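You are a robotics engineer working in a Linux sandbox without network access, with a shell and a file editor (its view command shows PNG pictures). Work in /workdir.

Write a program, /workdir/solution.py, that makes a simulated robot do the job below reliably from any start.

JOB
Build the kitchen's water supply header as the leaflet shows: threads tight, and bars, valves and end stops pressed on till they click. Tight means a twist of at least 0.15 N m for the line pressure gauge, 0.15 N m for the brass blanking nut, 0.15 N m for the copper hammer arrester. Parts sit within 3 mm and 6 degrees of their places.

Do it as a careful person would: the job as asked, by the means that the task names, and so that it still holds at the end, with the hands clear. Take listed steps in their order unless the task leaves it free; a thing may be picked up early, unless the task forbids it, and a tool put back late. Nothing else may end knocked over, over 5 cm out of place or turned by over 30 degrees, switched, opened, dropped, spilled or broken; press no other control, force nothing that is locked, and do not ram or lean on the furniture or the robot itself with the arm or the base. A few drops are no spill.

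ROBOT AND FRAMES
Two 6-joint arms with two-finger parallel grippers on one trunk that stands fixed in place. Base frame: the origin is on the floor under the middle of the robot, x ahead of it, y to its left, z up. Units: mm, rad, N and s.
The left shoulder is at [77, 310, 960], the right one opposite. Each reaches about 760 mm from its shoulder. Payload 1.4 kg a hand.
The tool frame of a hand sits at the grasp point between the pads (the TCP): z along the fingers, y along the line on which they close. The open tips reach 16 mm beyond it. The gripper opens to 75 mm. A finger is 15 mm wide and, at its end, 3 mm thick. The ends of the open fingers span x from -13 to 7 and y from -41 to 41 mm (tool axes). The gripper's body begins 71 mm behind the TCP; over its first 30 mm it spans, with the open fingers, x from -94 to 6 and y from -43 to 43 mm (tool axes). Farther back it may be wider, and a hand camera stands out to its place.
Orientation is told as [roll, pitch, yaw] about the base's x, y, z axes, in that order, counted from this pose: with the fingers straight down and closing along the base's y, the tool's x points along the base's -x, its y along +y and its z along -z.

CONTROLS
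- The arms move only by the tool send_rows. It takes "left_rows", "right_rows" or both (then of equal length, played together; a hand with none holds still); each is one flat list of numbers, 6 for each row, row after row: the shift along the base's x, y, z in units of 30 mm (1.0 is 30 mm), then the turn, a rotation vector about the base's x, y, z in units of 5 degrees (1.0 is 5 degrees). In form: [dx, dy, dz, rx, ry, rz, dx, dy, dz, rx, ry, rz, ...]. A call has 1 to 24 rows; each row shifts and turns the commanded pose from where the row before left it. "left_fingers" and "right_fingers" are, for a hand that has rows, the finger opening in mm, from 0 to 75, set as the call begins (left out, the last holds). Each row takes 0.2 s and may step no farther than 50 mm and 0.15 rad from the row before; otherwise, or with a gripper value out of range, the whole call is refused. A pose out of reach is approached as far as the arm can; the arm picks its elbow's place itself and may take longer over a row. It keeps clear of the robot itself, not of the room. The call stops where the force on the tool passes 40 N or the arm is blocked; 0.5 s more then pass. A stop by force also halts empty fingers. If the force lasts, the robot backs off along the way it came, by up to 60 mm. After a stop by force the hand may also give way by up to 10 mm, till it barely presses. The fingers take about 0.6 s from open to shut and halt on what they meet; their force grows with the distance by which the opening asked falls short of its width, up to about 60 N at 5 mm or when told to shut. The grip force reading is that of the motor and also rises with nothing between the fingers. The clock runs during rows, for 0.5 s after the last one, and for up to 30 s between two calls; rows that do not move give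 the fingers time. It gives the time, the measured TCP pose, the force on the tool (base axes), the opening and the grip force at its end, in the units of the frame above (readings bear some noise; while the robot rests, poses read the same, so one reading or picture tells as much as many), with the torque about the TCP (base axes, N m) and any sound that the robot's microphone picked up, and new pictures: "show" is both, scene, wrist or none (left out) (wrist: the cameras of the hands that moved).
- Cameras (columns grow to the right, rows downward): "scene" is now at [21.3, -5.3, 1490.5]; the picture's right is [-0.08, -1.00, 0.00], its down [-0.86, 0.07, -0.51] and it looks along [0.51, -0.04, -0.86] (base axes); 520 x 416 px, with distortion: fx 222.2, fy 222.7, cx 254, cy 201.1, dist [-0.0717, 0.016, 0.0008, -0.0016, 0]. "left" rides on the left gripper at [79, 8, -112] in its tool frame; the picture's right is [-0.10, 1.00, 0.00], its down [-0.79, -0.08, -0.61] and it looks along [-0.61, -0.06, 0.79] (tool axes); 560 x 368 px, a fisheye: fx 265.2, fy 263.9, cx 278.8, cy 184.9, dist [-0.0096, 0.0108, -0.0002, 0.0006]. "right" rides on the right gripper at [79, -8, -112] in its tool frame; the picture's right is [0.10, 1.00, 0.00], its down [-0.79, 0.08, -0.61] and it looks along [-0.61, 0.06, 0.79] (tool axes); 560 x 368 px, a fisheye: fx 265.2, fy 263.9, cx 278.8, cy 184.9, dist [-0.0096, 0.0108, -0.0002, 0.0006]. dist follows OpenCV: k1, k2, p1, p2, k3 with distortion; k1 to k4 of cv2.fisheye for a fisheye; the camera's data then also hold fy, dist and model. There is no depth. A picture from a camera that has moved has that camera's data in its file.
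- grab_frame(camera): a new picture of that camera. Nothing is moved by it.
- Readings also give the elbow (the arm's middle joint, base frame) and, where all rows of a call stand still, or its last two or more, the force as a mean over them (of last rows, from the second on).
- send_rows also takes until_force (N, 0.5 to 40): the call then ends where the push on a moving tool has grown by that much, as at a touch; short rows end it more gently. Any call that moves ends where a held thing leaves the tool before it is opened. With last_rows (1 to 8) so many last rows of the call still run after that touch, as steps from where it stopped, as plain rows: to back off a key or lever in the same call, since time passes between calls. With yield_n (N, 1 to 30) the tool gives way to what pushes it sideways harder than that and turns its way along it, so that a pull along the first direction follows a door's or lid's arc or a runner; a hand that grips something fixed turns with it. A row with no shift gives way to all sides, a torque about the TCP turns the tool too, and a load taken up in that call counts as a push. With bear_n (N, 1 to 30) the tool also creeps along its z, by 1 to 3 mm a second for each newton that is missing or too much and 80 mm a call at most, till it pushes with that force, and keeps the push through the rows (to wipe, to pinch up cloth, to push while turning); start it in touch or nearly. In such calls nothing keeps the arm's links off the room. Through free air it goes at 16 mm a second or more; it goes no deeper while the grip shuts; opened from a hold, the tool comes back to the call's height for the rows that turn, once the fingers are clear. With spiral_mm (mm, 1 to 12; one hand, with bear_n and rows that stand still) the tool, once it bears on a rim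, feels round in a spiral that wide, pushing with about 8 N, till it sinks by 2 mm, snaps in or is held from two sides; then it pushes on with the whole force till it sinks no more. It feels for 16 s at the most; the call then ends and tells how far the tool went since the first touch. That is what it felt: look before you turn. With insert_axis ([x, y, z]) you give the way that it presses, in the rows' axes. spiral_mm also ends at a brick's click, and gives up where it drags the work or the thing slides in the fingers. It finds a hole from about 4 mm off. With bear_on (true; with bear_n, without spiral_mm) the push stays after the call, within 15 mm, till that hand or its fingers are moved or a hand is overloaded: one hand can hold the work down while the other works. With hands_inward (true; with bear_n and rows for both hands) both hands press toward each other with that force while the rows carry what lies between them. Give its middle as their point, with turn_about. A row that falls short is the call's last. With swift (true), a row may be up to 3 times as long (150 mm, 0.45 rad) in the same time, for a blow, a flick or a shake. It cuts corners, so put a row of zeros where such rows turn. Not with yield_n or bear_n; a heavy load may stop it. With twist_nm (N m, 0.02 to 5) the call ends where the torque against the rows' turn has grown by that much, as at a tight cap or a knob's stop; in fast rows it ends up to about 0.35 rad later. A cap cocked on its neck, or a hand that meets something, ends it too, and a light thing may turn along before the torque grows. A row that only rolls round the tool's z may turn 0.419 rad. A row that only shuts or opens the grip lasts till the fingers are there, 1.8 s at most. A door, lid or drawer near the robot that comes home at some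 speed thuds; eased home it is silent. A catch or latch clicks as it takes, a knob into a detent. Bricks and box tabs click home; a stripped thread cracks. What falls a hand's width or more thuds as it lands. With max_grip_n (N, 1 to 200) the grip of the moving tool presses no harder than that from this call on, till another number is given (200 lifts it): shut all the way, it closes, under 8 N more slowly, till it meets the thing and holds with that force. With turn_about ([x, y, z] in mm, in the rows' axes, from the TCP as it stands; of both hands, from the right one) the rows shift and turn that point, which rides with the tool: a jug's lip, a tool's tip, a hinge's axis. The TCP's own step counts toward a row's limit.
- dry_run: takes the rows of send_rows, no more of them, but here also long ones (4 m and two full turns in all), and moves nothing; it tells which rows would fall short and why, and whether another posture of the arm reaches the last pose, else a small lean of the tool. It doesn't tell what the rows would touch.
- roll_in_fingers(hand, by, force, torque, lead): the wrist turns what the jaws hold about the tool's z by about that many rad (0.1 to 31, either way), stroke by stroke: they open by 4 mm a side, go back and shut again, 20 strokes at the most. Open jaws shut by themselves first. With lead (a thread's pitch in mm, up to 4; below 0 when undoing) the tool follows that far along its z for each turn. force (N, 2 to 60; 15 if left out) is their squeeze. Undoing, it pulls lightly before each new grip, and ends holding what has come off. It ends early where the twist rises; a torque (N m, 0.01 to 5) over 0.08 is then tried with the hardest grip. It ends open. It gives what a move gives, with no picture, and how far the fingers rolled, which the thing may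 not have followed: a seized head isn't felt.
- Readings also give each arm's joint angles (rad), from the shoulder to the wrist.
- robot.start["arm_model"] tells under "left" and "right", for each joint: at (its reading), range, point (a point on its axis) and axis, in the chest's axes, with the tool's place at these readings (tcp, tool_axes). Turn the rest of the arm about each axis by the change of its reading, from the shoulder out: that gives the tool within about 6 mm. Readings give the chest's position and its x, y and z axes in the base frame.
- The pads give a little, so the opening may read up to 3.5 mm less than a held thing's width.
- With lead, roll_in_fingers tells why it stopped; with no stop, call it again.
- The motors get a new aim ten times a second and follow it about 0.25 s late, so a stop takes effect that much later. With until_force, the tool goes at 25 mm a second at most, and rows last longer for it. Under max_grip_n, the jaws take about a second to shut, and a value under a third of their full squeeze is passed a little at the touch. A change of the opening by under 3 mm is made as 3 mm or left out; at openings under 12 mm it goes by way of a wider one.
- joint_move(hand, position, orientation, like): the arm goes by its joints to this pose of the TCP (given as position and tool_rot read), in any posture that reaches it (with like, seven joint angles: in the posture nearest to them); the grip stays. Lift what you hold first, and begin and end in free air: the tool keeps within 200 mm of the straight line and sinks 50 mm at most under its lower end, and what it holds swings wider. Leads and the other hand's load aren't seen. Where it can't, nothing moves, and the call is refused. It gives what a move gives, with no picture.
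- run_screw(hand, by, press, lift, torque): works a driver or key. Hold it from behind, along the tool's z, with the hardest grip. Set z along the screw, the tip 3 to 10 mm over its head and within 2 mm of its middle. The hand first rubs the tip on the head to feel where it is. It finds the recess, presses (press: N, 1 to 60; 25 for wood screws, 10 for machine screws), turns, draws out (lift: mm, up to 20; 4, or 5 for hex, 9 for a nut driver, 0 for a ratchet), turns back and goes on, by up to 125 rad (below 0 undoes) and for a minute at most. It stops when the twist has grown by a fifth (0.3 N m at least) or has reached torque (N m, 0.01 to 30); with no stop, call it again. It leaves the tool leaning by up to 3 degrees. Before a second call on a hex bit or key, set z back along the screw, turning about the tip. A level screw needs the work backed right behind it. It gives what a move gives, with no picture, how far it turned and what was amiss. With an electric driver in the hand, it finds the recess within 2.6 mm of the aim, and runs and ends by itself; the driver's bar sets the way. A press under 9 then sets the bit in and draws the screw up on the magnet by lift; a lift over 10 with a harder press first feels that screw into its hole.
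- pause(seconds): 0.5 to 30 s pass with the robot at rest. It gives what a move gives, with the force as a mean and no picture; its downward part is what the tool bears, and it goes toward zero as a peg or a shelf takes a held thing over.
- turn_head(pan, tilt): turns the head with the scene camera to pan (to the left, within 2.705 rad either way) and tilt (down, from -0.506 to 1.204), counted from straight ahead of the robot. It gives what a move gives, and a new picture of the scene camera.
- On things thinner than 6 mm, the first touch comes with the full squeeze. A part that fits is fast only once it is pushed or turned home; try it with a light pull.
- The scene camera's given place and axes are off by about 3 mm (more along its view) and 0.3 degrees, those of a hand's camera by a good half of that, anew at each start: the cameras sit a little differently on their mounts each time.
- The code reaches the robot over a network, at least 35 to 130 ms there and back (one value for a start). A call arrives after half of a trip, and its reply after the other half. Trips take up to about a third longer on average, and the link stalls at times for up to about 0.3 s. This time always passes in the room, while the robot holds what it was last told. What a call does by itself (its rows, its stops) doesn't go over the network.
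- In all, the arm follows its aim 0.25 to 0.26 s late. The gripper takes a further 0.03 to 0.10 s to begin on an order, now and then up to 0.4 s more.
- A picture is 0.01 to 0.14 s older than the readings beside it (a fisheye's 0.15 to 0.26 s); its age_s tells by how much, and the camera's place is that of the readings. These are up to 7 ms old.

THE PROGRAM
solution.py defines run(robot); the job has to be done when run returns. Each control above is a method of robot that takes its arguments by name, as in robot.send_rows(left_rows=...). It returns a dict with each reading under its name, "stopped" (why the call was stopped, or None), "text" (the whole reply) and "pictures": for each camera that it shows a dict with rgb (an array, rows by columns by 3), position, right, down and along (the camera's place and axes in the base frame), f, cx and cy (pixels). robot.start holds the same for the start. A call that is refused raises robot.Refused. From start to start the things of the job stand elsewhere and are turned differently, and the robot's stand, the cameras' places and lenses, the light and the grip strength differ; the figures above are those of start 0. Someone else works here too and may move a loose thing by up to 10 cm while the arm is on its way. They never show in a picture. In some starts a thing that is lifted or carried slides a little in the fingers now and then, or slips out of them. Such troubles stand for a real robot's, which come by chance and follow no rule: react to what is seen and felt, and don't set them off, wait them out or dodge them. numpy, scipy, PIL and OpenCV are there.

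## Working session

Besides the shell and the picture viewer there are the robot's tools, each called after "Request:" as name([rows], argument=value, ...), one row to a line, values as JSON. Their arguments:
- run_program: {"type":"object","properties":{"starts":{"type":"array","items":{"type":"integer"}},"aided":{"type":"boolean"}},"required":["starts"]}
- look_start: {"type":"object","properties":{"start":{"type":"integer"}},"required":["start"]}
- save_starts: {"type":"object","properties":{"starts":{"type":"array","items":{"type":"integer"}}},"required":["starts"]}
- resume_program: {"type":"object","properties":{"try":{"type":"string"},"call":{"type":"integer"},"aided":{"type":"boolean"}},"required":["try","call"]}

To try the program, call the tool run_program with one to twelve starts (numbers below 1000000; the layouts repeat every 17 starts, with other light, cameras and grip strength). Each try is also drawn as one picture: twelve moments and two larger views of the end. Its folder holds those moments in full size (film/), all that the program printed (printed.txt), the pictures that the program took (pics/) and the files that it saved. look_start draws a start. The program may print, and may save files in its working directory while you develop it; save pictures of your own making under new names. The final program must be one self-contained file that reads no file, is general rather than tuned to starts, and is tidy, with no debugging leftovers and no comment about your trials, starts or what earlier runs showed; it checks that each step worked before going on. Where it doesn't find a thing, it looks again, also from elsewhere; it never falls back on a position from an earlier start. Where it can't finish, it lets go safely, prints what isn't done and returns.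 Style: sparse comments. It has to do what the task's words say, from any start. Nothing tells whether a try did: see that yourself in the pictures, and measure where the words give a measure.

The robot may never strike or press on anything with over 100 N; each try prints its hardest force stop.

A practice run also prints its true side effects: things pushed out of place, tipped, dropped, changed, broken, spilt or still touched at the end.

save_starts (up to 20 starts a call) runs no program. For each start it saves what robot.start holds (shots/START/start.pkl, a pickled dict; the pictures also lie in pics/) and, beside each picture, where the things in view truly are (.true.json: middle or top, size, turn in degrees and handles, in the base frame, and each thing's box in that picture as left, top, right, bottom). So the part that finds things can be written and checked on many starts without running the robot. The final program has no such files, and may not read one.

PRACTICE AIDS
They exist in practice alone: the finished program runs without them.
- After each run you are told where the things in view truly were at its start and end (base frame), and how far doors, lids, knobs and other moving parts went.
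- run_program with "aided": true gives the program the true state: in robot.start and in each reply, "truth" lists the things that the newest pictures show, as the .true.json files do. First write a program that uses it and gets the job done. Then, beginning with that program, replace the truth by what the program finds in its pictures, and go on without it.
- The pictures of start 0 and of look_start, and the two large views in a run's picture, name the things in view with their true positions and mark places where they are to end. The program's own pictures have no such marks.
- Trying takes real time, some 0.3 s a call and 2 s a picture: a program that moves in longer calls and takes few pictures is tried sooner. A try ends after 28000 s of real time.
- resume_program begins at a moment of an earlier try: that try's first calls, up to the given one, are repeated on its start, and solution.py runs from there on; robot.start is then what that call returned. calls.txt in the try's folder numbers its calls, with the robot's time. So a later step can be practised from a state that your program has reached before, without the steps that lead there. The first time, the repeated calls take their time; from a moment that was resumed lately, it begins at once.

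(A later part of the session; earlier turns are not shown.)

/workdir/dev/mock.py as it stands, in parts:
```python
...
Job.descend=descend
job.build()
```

```bash
cd /workdir/dev; sed -i 's/^job.build()/cr=Arm.creep;Arm.creep=lambda s,*a,**k:cr(s,*a,**k) or cnt[0]!=4 or bool(s.barred)\njob.build()/' mock.py; timeout 500 python3 mock.py 025_start74/ck_stock.pkl 2>&1 | grep -E "LEG|Error|line|^[a-z]" | cut -c1-150; for s in 159 153 155 157 158 162 165 167 163 154 156 160; do echo -n "$s:$((s%17)) "; done
```

```text
LEG red bar left True 0.4 h [-30.   0.  41.] from (64, 45) to (-20, 45) [638.4  -0.7 765.9] [-0. -0.  1.]
LEG blue bar right False 2.7 h [-30.   0.  41.] from (-110, 27) to (50, 35) [ 518.4 -510.6  739.5] [0. 0. 1.]
LEG blue bar right True 0.2 h [30.  0. 41.] from (-60, 30) to (30, 30) [538.4  -0.4 765.9] [-0. -0.  1.]
LEG nut right True 1.6 h [ 0.  0. 17.] from (-5, 50) to (40, 50) [638.3 -30.7 793.7] [-0. -0.  1.]
LEG gauge right True 0.3 h [ 0.  0. 39.] from (55, 35) to (50, 35) [538.1 -90.4 793.6] [-0. -0.  1.]
something is in the way at the gauge
LEG red valve right True 2.9 h [ 0.  0. 52.] from (68, 70) to (-20, 70) [638.5  29.3 793.7] [-0. -0.  1.]
the red valve has to be taken another way
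LEG red valve right False 2.7 h [ 0.  0. 40.] from (10, 20) to (90, 20) [398.4 -80.6 739.5] [0. 0. 1.]
LEG red valve left True 0.5 h [ 0.  0. 40.] from (-80, 45) to (-20, 45) [638.5  29.3 793.7] [-0. -0.  1.]
the red valve has to be taken another way
LEG red valve left True 0.8 h [ 0.  0. 46.] from (28, 45) to (-40, 45) [638.5  29.3 793.7] [-0. -0.  1.]
the red valve has to be taken another way
LEG red valve right False 2.6 h [ 0.  0. 40.] from (-14, 5) to (110, 5) [398.4 -80.6 739.5] [0. 0. 1.]
LEG red valve left True 0.5 h [ 0.  0. 40.] from (-80, 45) to (-20, 45) [638.5  29.3 793.7] [-0. -0.  1.]
the red valve has to be taken another way
LEG red valve left True 0.8 h [ 0.  0. 46.] from (28, 45) to (-40, 45) [638.5  29.3 793.7] [-0. -0.  1.]
the red valve has to be taken another way
LEG red valve right False 2.6 h [ 0.  0. 40.] from (-14, 5) to (110, 5) [398.4 -80.6 739.5] [0. 0. 1.]
LEG red valve left True 0.5 h [ 0.  0. 40.] from (-80, 45) to (-20, 45) [638.5  29.3 793.7] [-0. -0.  1.]
the red valve has to be taken another way
LEG red valve left True 0.8 h [ 0.  0. 46.] from (28, 45) to (-40, 45) [638.5  29.3 793.7] [-0. -0.  1.]
the red valve has to be taken another way
LEG red valve right False 2.6 h [ 0.  0. 40.] from (-14, 5) to (110, 5) [398.4 -80.6 739.5] [0. 0. 1.]
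LEG red valve left True 0.5 h [ 0.  0. 40.] from (-80, 45) to (-20, 45) [638.5  29.3 793.7] [-0. -0.  1.]
the red valve has to be taken another way
LEG red valve left True 0.8 h [ 0.  0. 46.] from (28, 45) to (-40, 45) [638.5  29.3 793.7] [-0. -0.  1.]
the red valve has to be taken another way
LEG red valve right False 2.6 h [ 0.  0. 40.] from (-14, 5) to (110, 5) [398.4 -80.6 739.5] [0. 0. 1.]
LEG red valve left True 0.5 h [ 0.  0. 40.] from (-80, 45) to (-20, 45) [638.5  29.3 793.7] [-0. -0.  1.]
the red valve has to be taken another way
  File "/workdir/dev/mock.py", line 34, in <module>
  File "/workdir/dev/harness.py", line 69, in _build
  File "/workdir/src/h_job.py", line 164, in mount
core.Trouble: the valve at port 2 of the red bar won't go on
159:6 153:0 155:2 157:4 158:5 162:9 165:12 167:14 163:10 154:1 156:3 160:7 
```

```bash
cd /workdir/dev; sed -i 's/^job.build()/Job.find_lever=lambda *a:None\njob.build()/' mock.py; timeout 500 python3 mock.py 025_start74/ck_stock.pkl 2>&1 | grep -E "LEG|Error|line|^[a-z]" | cut -c1-150 | tail -n +7; cd ..; rm -rf v/src_036; cp -r src v/src_036
```

```text
LEG red valve right True 2.9 h [ 0.  0. 52.] from (68, 70) to (-20, 70) [638.5  29.3 793.7] [-0. -0.  1.]
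LEG red valve right False 10.1 h [-1.2  2.1 49.2] from (13, -4, 10) to (80, 68) [438.4 159.4 739.5] [0. 0. 1.]
LEG red valve left True 0.5 h [ 0.  0. 40.] from (-60, 40) to (-20, 40) [638.7  89.3 793.8] [-0. -0.  1.]
LEG blue valve right True 0.6 h [ 0.  0. 40.] from (76, 45) to (-10, 45) [538.5  29.6 793.7] [-0. -0.  1.]
LEG blue valve right True 0.4 h [ 0.  0. 40.] from (76, 30) to (-10, 30) [538.3 -30.4 793.7] [-0. -0.  1.]
LEG blue valve right True 2.3 h [ 0.  0. 40.] from (66, 65) to (-20, 65) [538.7  89.6 793.7] [-0. -0.  1.]
LEG arrester left False 2.6 h [ 0.  0. 45.] from (3, 25) to (0, 25) [438.4  79.4 739.5] [0. 0. 1.]
LEG arrester right True 0.4 h [ 0.  0. 45.] from (40, 45) to (40, 45) [638.1 -90.7 793.7] [-0. -0.  1.]
LEG red pipe left True 0.5 h [ 0.  0. 52.] from (-59, 50) to (-30, 50) [638.5  29.2 830.2] [0. 0. 1.]
LEG red pipe right True 0.9 h [ 0.  0. 52.] from (66, 60) to (30, 60) [638.7  89.2 830.3] [0. 0. 1.]
LEG blue pipe right True 0.3 h [ 0.  0. 52.] from (-56, 40) to (30, 40) [538.5  29.5 830.2] [0. 0. 1.]
LEG blue pipe right True 0.3 h [ 0.  0. 52.] from (-19, 30) to (30, 30) [538.3 -30.5 830.2] [0. 0. 1.]
LEG blue pipe right True 0.5 h [ 0.  0. 52.] from (0, 50) to (20, 50) [538.7  89.5 830.2] [0. 0. 1.]
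LEG stop left True 1.3 h [ 0.  0. 20.] from (-67, 50) to (-30, 50) [638.5  29.2 887.2] [0. 0. 1.]
LEG stop left True 1.2 h [ 0.  0. 20.] from (-44, 50) to (-20, 50) [638.7  89.2 887.3] [0. 0. 1.]
LEG stop left True 1.1 h [ 0.  0. 20.] from (46, 35) to (-40, 35) [538.5  29.5 887.2] [0. 0. 1.]
LEG stop left True 1.2 h [ 0.  0. 20.] from (-7, 40) to (-30, 40) [538.3 -30.5 887.2] [0. 0. 1.]
LEG stop left True 1.0 h [ 0.  0. 20.] from (-76, 30) to (-20, 30) [538.7  89.5 887.2] [0. 0. 1.]
```

Request:
run_program(starts=[159,163,155,157,158,165,154,166])

```text
start 159: the program ran to its end; ended at 1731 s after 956 calls; force stops 0; side effects: none; picture: runs/036_start159/film.png
truly, at the start (base frame, mm): red test pipe middle [412.0, -253.0, 787.0], turned -94.0 degrees; red test pipe middle [579.0, -264.0, 787.0], turned -94.0 degrees; blue test pipe middle [468.0, -256.0, 787.0], turned -94.0 degrees; blue test pipe middle [635.0, -268.0, 787.0], turned -94.0 degrees; blue test pipe middle [524.0, -260.0, 787.0], turned -94.0 degrees; red header bar middle [524.0, 406.0, 773.0], turned -6.0 degrees; red push-fit valve middle [357.0, -318.0, 754.0], turned 144.0 degrees; brass end stop middle [399.0, 276.0, 763.0], turned -96.0 degrees; red push-fit valve middle [575.0, -336.0, 779.0], turned -4.0 degrees; brass end stop middle [566.0, 259.0, 763.0], turned -96.0 degrees; blue header bar middle [531.0, -436.0, 771.0], turned 19.0 degrees; blue push-fit valve middle [463.0, -328.0, 779.0], turned -4.0 degrees; brass end stop middle [455.0, 270.0, 763.0], turned -96.0 degrees; blue push-fit valve middle [630.0, -339.0, 779.0], turned -4.0 degrees; brass end stop middle [622.0, 253.0, 763.0], turned -96.0 degrees; blue push-fit valve middle [519.0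, -332.0, 779.0], turned -4.0 degrees
truly, at the end (base frame, mm): red test pipe middle [638.0, 30.0, 868.0], turned -57.0 degrees; red test pipe middle [639.0, 90.0, 868.0], turned -138.0 degrees; blue test pipe middle [538.0, 29.0, 868.0], turned 8.0 degrees; blue test pipe middle [538.0, 90.0, 868.0], turned -68.0 degrees; blue test pipe middle [538.0, -30.0, 868.0], turned -75.0 degrees; red header bar middle [638.0, 11.0, 789.0], turned -90.0 degrees; red push-fit valve middle [632.0, 90.0, 823.0], turned -90.0 degrees; brass end stop middle [538.0, 90.0, 900.0], turned -53.0 degrees; red push-fit valve middle [632.0, 30.0, 823.0], turned -91.0 degrees; brass end stop middle [638.0, 30.0, 900.0], turned -77.0 degrees; blue header bar middle [538.0, 11.0, 789.0], turned -90.0 degrees; blue push-fit valve middle [532.0, 30.0, 823.0], turned -89.0 degrees; brass end stop middle [538.0, -30.0, 900.0], turned 166.0 degrees; blue push-fit valve middle [532.0, 90.0, 823.0], turned -88.0 degrees; brass end stop middle [639.0, 90.0, 900.0], turned -78.0 degrees; blue push-fit valve middle [532.0, -30.0, 823.0], turned -91.0 degrees
#103 stopped in row 4 (right hand): the held thing left the tool; the commanded pose is now the
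#104 the blue bar isn't in the fingers
#430 the red valve has to be taken another way
#476 the blue valve can't be made out in the fingers
#485 the blue valve didn't stay where it was put
#512 the blue valve hasn't clicked
#515 the blue valve has to be taken another way
#518 the blue valve has to be taken another way
#845 the stop isn't where it was
DONE 20 of 20 t 1730.7 cpu 145 real 1428 MB 373

start 163: the program ran to its end; ended at 1580 s after 931 calls; force stops 0; side effects: none; picture: runs/036_start163/film.png
truly, at the start (base frame, mm): red test pipe middle [370.0, -233.0, 787.0], turned -90.0 degrees; red test pipe middle [538.0, -233.0, 787.0], turned -90.0 degrees; blue test pipe middle [426.0, -233.0, 787.0], turned -90.0 degrees; blue test pipe middle [594.0, -233.0, 787.0], turned -90.0 degrees; blue test pipe middle [482.0, -233.0, 787.0], turned -90.0 degrees; red header bar middle [495.0, 431.0, 773.0], turned -7.0 degrees; red push-fit valve middle [370.0, -305.0, 779.0], turned 0.0 degrees; brass end stop middle [366.0, 304.0, 763.0], turned -97.0 degrees; red push-fit valve middle [538.0, -305.0, 779.0], turned 0.0 degrees; brass end stop middle [533.0, 283.0, 763.0], turned -97.0 degrees; blue header bar middle [481.0, -371.0, 773.0], turned 0.0 degrees; blue push-fit valve middle [426.0, -305.0, 779.0], turned 0.0 degrees; brass end stop middle [422.0, 297.0, 763.0], turned -97.0 degrees; blue push-fit valve middle [594.0, -305.0, 779.0], turned 0.0 degrees; brass end stop middle [589.0, 276.0, 763.0], turned -97.0 degrees; blue push-fit valve middle [482.0, -305.0, 779.0], turned 0.0 degrees
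truly, at the end (base frame, mm): red test pipe middle [588.0, 80.0, 868.0], turned -56.0 degrees; red test pipe middle [589.0, 140.0, 868.0], turned -134.0 degrees; blue test pipe middle [488.0, 80.0, 868.0], turned -124.0 degrees; blue test pipe middle [488.0, 140.0, 868.0], turned -58.0 degrees; blue test pipe middle [488.0, 20.0, 868.0], turned -107.0 degrees; red header bar middle [588.0, 61.0, 789.0], turned -90.0 degrees; red push-fit valve middle [582.0, 140.0, 823.0], turned -91.0 degrees; brass end stop middle [488.0, 20.0, 900.0], turned 163.0 degrees; red push-fit valve middle [582.0, 80.0, 823.0], turned -90.0 degrees; brass end stop middle [587.0, 233.0, 752.0], turned -97.0 degrees; blue header bar middle [488.0, 61.0, 789.0], turned -90.0 degrees; blue push-fit valve middle [482.0, 20.0, 823.0], turned -90.0 degrees; brass end stop middle [488.0, 80.0, 900.0], turned 176.0 degrees; blue push-fit valve middle [482.0, 140.0, 823.0], turned -89.0 degrees; brass end stop middle [588.0, 80.0, 900.0], turned -147.0 degrees; blue push-fit valve middle [482.0, 80.0, 823.0], turned -90.0 degrees
#109 the nut isn't where it was
#838 stopped in row 8 (left hand): the held thing left the tool; the commanded pose is now the 
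#839 the stop isn't in the fingers
#856 stopped in row 1 (left hand): the held thing left the tool; the commanded pose is now the 
#857 the stop isn't in the fingers
#931 there is no way to take the stop
#931 there is no way to take the stop
#931 there is no way to take the stop
#931 there is no way to take the stop
#931 there is no way to take the stop
DONE 19 of 20 t 1579.8 cpu 107 real 1365 MB 364

start 155: the program ran to its end; ended at 1542 s after 922 calls; force stops 0; side effects: none; picture: runs/036_start155/film.png
truly, at the start (base frame, mm): red test pipe middle [376.0, -206.0, 787.0], turned -95.0 degrees; red test pipe middle [543.0, -221.0, 787.0], turned -95.0 degrees; blue test pipe middle [432.0, -211.0, 787.0], turned -95.0 degrees; blue test pipe middle [599.0, -227.0, 787.0], turned -95.0 degrees; blue test pipe middle [488.0, -216.0, 787.0], turned -95.0 degrees; red header bar middle [467.0, 409.0, 773.0], turned 1.0 degrees; red push-fit valve middle [356.0, -267.0, 763.0], turned 171.0 degrees; brass end stop middle [359.0, 265.0, 763.0], turned -89.0 degrees; red push-fit valve middle [537.0, -293.0, 779.0], turned -5.0 degrees; brass end stop middle [527.0, 268.0, 763.0], turned -89.0 degrees; blue header bar middle [474.0, -353.0, 773.0], turned -5.0 degrees; blue push-fit valve middle [425.0, -283.0, 779.0], turned -5.0 degrees; brass end stop middle [415.0, 266.0, 763.0], turned -89.0 degrees; blue push-fit valve middle [593.0, -298.0, 779.0], turned -5.0 degrees; brass end stop middle [583.0, 270.0, 763.0], turned -89.0 degrees; blue push-fit valve middle [481.0, -288.0, 779.0], turned -5.0 degrees
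truly, at the end (base frame, mm): red test pipe middle [588.0, 80.0, 868.0], turned -70.0 degrees; red test pipe middle [589.0, 140.0, 868.0], turned -136.0 degrees; blue test pipe middle [488.0, 79.0, 868.0], turned -16.0 degrees; blue test pipe middle [488.0, 140.0, 868.0], turned -84.0 degrees; blue test pipe middle [488.0, 19.0, 868.0], turned -128.0 degrees; red header bar middle [588.0, 61.0, 789.0], turned -90.0 degrees; red push-fit valve middle [582.0, 140.0, 823.0], turned -89.0 degrees; brass end stop middle [488.0, 140.0, 900.0], turned 158.0 degrees; red push-fit valve middle [582.0, 80.0, 823.0], turned -91.0 degrees; brass end stop middle [588.0, 80.0, 900.0], turned -131.0 degrees; blue header bar middle [488.0, 61.0, 789.0], turned -90.0 degrees; blue push-fit valve middle [482.0, 80.0, 823.0], turned -90.0 degrees; brass end stop middle [488.0, 79.0, 900.0], turned -47.0 degrees; blue push-fit valve middle [482.0, 140.0, 823.0], turned -90.0 degrees; brass end stop middle [488.0, 19.0, 900.0], turned -128.0 degrees; blue push-fit valve middle [482.0, 20.0, 823.0], turned -90.0 degrees
#134 something is in the way at the nut
#453 stopped in row 5 (right hand): the held thing left the tool; the commanded pose is now the
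#454 the blue valve isn't in the fingers
DONE 20 of 20 t 1541.6 cpu 100 real 1321 MB 319

start 157: the program ran to its end; ended at 1475 s after 888 calls; force stops 0; side effects: none; picture: runs/036_start157/film.png
truly, at the start (base frame, mm): red test pipe middle [368.0, -292.0, 787.0], turned -87.0 degrees; red test pipe middle [536.0, -283.0, 787.0], turned -87.0 degrees; blue test pipe middle [424.0, -289.0, 787.0], turned -87.0 degrees; blue test pipe middle [592.0, -279.0, 787.0], turned -87.0 degrees; blue test pipe middle [480.0, -286.0, 787.0], turned -87.0 degrees; red header bar middle [479.0, 325.0, 773.0], turned 0.0 degrees; red push-fit valve middle [354.0, -351.0, 763.0], turned -177.0 degrees; brass end stop middle [330.0, 136.0, 753.0], turned 56.0 degrees; red push-fit valve middle [540.0, -354.0, 779.0], turned 3.0 degrees; brass end stop middle [536.0, 183.0, 763.0], turned -90.0 degrees; blue header bar middle [487.0, -424.0, 773.0], turned 3.0 degrees; blue push-fit valve middle [428.0, -361.0, 779.0], turned 3.0 degrees; brass end stop middle [424.0, 183.0, 763.0], turned -90.0 degrees; blue push-fit valve middle [596.0, -351.0, 779.0], turned 3.0 degrees; brass end stop middle [592.0, 183.0, 763.0], turned -90.0 degrees; blue push-fit valve middle [484.0, -358.0, 779.0], turned 3.0 degrees
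truly, at the end (base frame, mm): red test pipe middle [588.0, -20.0, 868.0], turned -128.0 degrees; red test pipe middle [588.0, 40.0, 868.0], turned -135.0 degrees; blue test pipe middle [488.0, -20.0, 868.0], turned -76.0 degrees; blue test pipe middle [488.0, 40.0, 868.0], turned -80.0 degrees; blue test pipe middle [488.0, -80.0, 868.0], turned -81.0 degrees; red header bar middle [588.0, -39.0, 789.0], turned -90.0 degrees; red push-fit valve middle [582.0, 40.0, 823.0], turned -90.0 degrees; brass end stop middle [488.0, -80.0, 900.0], turned 39.0 degrees; red push-fit valve middle [582.0, -20.0, 823.0], turned -89.0 degrees; brass end stop middle [588.0, -20.0, 900.0], turned -142.0 degrees; blue header bar middle [488.0, -39.0, 789.0], turned -90.0 degrees; blue push-fit valve middle [482.0, -20.0, 823.0], turned -90.0 degrees; brass end stop middle [488.0, -20.0, 900.0], turned -179.0 degrees; blue push-fit valve middle [482.0, 40.0, 823.0], turned -89.0 degrees; brass end stop middle [488.0, 40.0, 900.0], turned -110.0 degrees; blue push-fit valve middle [482.0, -80.0, 823.0], turned -89.0 degrees
DONE 20 of 20 t 1475.2 cpu 103 real 1284 MB 323

start 158: the program ran to its end; ended at 1568 s after 910 calls; force stops 0; side effects: none; picture: runs/036_start158/film.png
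truly, at the start (base frame, mm): red test pipe middle [354.0, -190.0, 787.0], turned -85.0 degrees; red test pipe middle [521.0, -177.0, 787.0], turned -85.0 degrees; blue test pipe middle [410.0, -185.0, 787.0], turned -85.0 degrees; blue test pipe middle [577.0, -172.0, 787.0], turned -85.0 degrees; blue test pipe middle [466.0, -181.0, 787.0], turned -85.0 degrees; red header bar middle [494.0, 473.0, 773.0], turned 2.0 degrees; red push-fit valve middle [341.0, -249.0, 763.0], turned 163.0 degrees; brass end stop middle [387.0, 328.0, 763.0], turned -88.0 degrees; red push-fit valve middle [527.0, -248.0, 779.0], turned 5.0 degrees; brass end stop middle [555.0, 332.0, 763.0], turned -88.0 degrees; blue header bar middle [474.0, -358.0, 770.0], turned -10.0 degrees; blue push-fit valve middle [416.0, -257.0, 779.0], turned 5.0 degrees; brass end stop middle [443.0, 329.0, 763.0], turned -88.0 degrees; blue push-fit valve middle [583.0, -244.0, 779.0], turned 5.0 degrees; brass end stop middle [611.0, 334.0, 763.0], turned -88.0 degrees; blue push-fit valve middle [471.0, -253.0, 779.0], turned 5.0 degrees
truly, at the end (base frame, mm): red test pipe middle [588.0, 130.0, 868.0], turned -39.0 degrees; red test pipe middle [589.0, 190.0, 868.0], turned -41.0 degrees; blue test pipe middle [488.0, 129.0, 868.0], turned -23.0 degrees; blue test pipe middle [488.0, 190.0, 868.0], turned -100.0 degrees; blue test pipe middle [488.0, 70.0, 868.0], turned -10.0 degrees; red header bar middle [588.0, 111.0, 789.0], turned -90.0 degrees; red push-fit valve middle [582.0, 190.0, 823.0], turned -90.0 degrees; brass end stop middle [488.0, 70.0, 900.0], turned -71.0 degrees; red push-fit valve middle [582.0, 130.0, 823.0], turned -89.0 degrees; brass end stop middle [588.0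, 130.0, 900.0], turned -99.0 degrees; blue header bar middle [488.0, 111.0, 789.0], turned -90.0 degrees; blue push-fit valve middle [482.0, 70.0, 823.0], turned -90.0 degrees; brass end stop middle [488.0, 129.0, 900.0], turned -78.0 degrees; blue push-fit valve middle [482.0, 190.0, 823.0], turned -90.0 degrees; brass end stop middle [488.0, 190.0, 900.0], turned -100.0 degrees; blue push-fit valve middle [482.0, 130.0, 823.0], turned -91.0 degrees
DONE 20 of 20 t 1567.7 cpu 106 real 1332 MB 453

start 165: the program ran to its end; ended at 1680 s after 1017 calls; force stops 2, the hardest at 40 N; side effects: none; picture: runs/036_start165/film.png
truly, at the start (base frame, mm): red test pipe middle [401.0, -225.0, 787.0], turned -87.0 degrees; red test pipe middle [569.0, -217.0, 787.0], turned -87.0 degrees; blue test pipe middle [457.0, -222.0, 787.0], turned -87.0 degrees; blue test pipe middle [624.0, -214.0, 787.0], turned -87.0 degrees; blue test pipe middle [513.0, -219.0, 787.0], turned -87.0 degrees; red header bar middle [514.0, 393.0, 773.0], turned 1.0 degrees; red push-fit valve middle [367.0, -293.0, 754.0], turned 177.0 degrees; brass end stop middle [407.0, 249.0, 763.0], turned -89.0 degrees; red push-fit valve middle [572.0, -288.0, 779.0], turned 3.0 degrees; brass end stop middle [575.0, 253.0, 763.0], turned -89.0 degrees; blue header bar middle [519.0, -357.0, 773.0], turned 3.0 degrees; blue push-fit valve middle [460.0, -294.0, 779.0], turned 3.0 degrees; brass end stop middle [463.0, 250.0, 763.0], turned -89.0 degrees; blue push-fit valve middle [647.0, -278.0, 763.0], turned -1.0 degrees; brass end stop middle [631.0, 254.0, 763.0], turned -89.0 degrees; blue push-fit valve middle [516.0, -291.0, 779.0], turned 3.0 degrees
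truly, at the end (base frame, mm): red test pipe middle [638.0, 30.0, 868.0], turned -65.0 degrees; red test pipe middle [638.0, 90.0, 868.0], turned -129.0 degrees; blue test pipe middle [538.0, 30.0, 868.0], turned -140.0 degrees; blue test pipe middle [539.0, 90.0, 868.0], turned -70.0 degrees; blue test pipe middle [538.0, -30.0, 868.0], turned -95.0 degrees; red header bar middle [638.0, 11.0, 789.0], turned -90.0 degrees; red push-fit valve middle [632.0, 90.0, 823.0], turned -89.0 degrees; brass end stop middle [538.0, 90.0, 900.0], turned 170.0 degrees; red push-fit valve middle [632.0, 30.0, 823.0], turned -90.0 degrees; brass end stop middle [638.0, 30.0, 900.0], turned -140.0 degrees; blue header bar middle [538.0, 11.0, 789.0], turned -90.0 degrees; blue push-fit valve middle [532.0, 30.0, 823.0], turned -91.0 degrees; brass end stop middle [538.0, -30.0, 900.0], turned -60.0 degrees; blue push-fit valve middle [532.0, 90.0, 823.0], turned -90.0 degrees; brass end stop middle [638.0, 90.0, 900.0], turned -100.0 degrees; blue push-fit valve middle [532.0, -30.0, 823.0], turned -91.0 degrees
#457 the red valve hasn't clicked
#889 the stop isn't where it was
DONE 20 of 20 t 1680.1 cpu 147 real 1454 MB 302

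start 154: the program ran to its end; ended at 1893 s after 1082 calls; force stops 0; side effects: none; picture: runs/036_start154/film.png
truly, at the start (base frame, mm): red test pipe middle [373.0, -218.0, 787.0], turned -97.0 degrees; red test pipe middle [540.0, -238.0, 787.0], turned -97.0 degrees; blue test pipe middle [428.0, -225.0, 787.0], turned -97.0 degrees; blue test pipe middle [595.0, -245.0, 787.0], turned -97.0 degrees; blue test pipe middle [484.0, -231.0, 787.0], turned -97.0 degrees; red header bar middle [456.0, 388.0, 773.0], turned 1.0 degrees; red push-fit valve middle [364.0, -289.0, 779.0], turned -7.0 degrees; brass end stop middle [348.0, 244.0, 763.0], turned -89.0 degrees; red push-fit valve middle [531.0, -309.0, 779.0], turned -7.0 degrees; brass end stop middle [516.0, 248.0, 763.0], turned -89.0 degrees; blue header bar middle [467.0, -368.0, 773.0], turned -7.0 degrees; blue push-fit valve middle [420.0, -296.0, 779.0], turned -7.0 degrees; brass end stop middle [404.0, 245.0, 763.0], turned -89.0 degrees; blue push-fit valve middle [587.0, -316.0, 779.0], turned -7.0 degrees; brass end stop middle [572.0, 249.0, 763.0], turned -89.0 degrees; blue push-fit valve middle [475.0, -303.0, 779.0], turned -7.0 degrees
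truly, at the end (base frame, mm): red test pipe middle [588.0, 30.0, 868.0], turned -69.0 degrees; red test pipe middle [589.0, 90.0, 868.0], turned -144.0 degrees; blue test pipe middle [488.0, 30.0, 868.0], turned -30.0 degrees; blue test pipe middle [488.0, 89.0, 868.0], turned -73.0 degrees; blue test pipe middle [488.0, -30.0, 868.0], turned -120.0 degrees; red header bar middle [588.0, 11.0, 789.0], turned -90.0 degrees; red push-fit valve middle [582.0, 90.0, 823.0], turned -91.0 degrees; brass end stop middle [488.0, 89.0, 900.0], turned -43.0 degrees; red push-fit valve middle [582.0, 30.0, 823.0], turned -91.0 degrees; brass end stop middle [589.0, 90.0, 900.0], turned 97.0 degrees; blue header bar middle [488.0, 11.0, 789.0], turned -90.0 degrees; blue push-fit valve middle [482.0, 30.0, 823.0], turned -90.0 degrees; brass end stop middle [488.0, 29.0, 900.0], turned -177.0 degrees; blue push-fit valve middle [482.0, 90.0, 823.0], turned -91.0 degrees; brass end stop middle [488.0, -30.0, 900.0], turned -119.0 degrees; blue push-fit valve middle [482.0, -30.0, 823.0], turned -90.0 degrees
#153 the gauge can't be found
#880 the stop isn't where it was
#916 stopped in row 6 (left hand): the held thing left the tool; the commanded pose is now the 
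#917 the stop isn't in the fingers
#952 something is in the way at the stop
#963 the stop sits badly in the fingers
#981 something is in the way at the stop
DONE 20 of 20 t 1893.3 cpu 166 real 1579 MB 349

start 166: the program ran to its end; ended at 1452 s after 886 calls; force stops 0; side effects: none; picture: runs/036_start166/film.png
truly, at the start (base frame, mm): red test pipe middle [369.0, -191.0, 787.0], turned -89.0 degrees; red test pipe middle [537.0, -189.0, 787.0], turned -89.0 degrees; blue test pipe middle [425.0, -190.0, 787.0], turned -89.0 degrees; blue test pipe middle [593.0, -188.0, 787.0], turned -89.0 degrees; blue test pipe middle [481.0, -190.0, 787.0], turned -89.0 degrees; red header bar middle [483.0, 411.0, 773.0], turned 6.0 degrees; red push-fit valve middle [369.0, -263.0, 779.0], turned 1.0 degrees; brass end stop middle [386.0, 259.0, 763.0], turned -84.0 degrees; red push-fit valve middle [537.0, -261.0, 779.0], turned 1.0 degrees; brass end stop middle [554.0, 275.0, 763.0], turned -84.0 degrees; blue header bar middle [481.0, -328.0, 773.0], turned 1.0 degrees; blue push-fit valve middle [425.0, -262.0, 779.0], turned 1.0 degrees; brass end stop middle [442.0, 264.0, 763.0], turned -84.0 degrees; blue push-fit valve middle [593.0, -260.0, 779.0], turned 1.0 degrees; brass end stop middle [609.0, 280.0, 763.0], turned -84.0 degrees; blue push-fit valve middle [481.0, -262.0, 779.0], turned 1.0 degrees
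truly, at the end (base frame, mm): red test pipe middle [588.0, 79.0, 868.0], turned -60.0 degrees; red test pipe middle [588.0, 140.0, 868.0], turned -141.0 degrees; blue test pipe middle [488.0, 80.0, 868.0], turned -3.0 degrees; blue test pipe middle [488.0, 140.0, 868.0], turned -97.0 degrees; blue test pipe middle [488.0, 20.0, 868.0], turned -22.0 degrees; red header bar middle [588.0, 61.0, 789.0], turned -90.0 degrees; red push-fit valve middle [582.0, 80.0, 823.0], turned -89.0 degrees; brass end stop middle [488.0, 20.0, 900.0], turned -34.0 degrees; red push-fit valve middle [582.0, 140.0, 823.0], turned -90.0 degrees; brass end stop middle [588.0, 79.0, 900.0], turned -116.0 degrees; blue header bar middle [488.0, 61.0, 789.0], turned -90.0 degrees; blue push-fit valve middle [482.0, 80.0, 823.0], turned -90.0 degrees; brass end stop middle [488.0, 80.0, 900.0], turned -59.0 degrees; blue push-fit valve middle [482.0, 140.0, 823.0], turned -91.0 degrees; brass end stop middle [488.0, 140.0, 900.0], turned -97.0 degrees; blue push-fit valve middle [482.0, 20.0, 823.0], turned -90.0 degrees
DONE 20 of 20 t 1451.8 cpu 86 real 1286 MB 326
```

```bash
cd /workdir; ls; wc -l src/*; ls runs | tail -20
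```

```text
build.py
dev
pics
runs
shots
solution.py
src
start0
up.py
v
   208 src/a_base.py
   233 src/b_shapes.py
   354 src/c_world.py
   341 src/d_arm.py
   155 src/e_plan.py
   405 src/f_work.py
   297 src/g_find.py
   185 src/h_job.py
  2178 total
031_start133
032_start125
033_start128
034_start131
035_start136
035_start140
035_start141
035_start142
035_start145
035_start146
035_start148
035_start150
036_start154
036_start155
036_start157
036_start158
036_start159
036_start163
036_start165
036_start166
```

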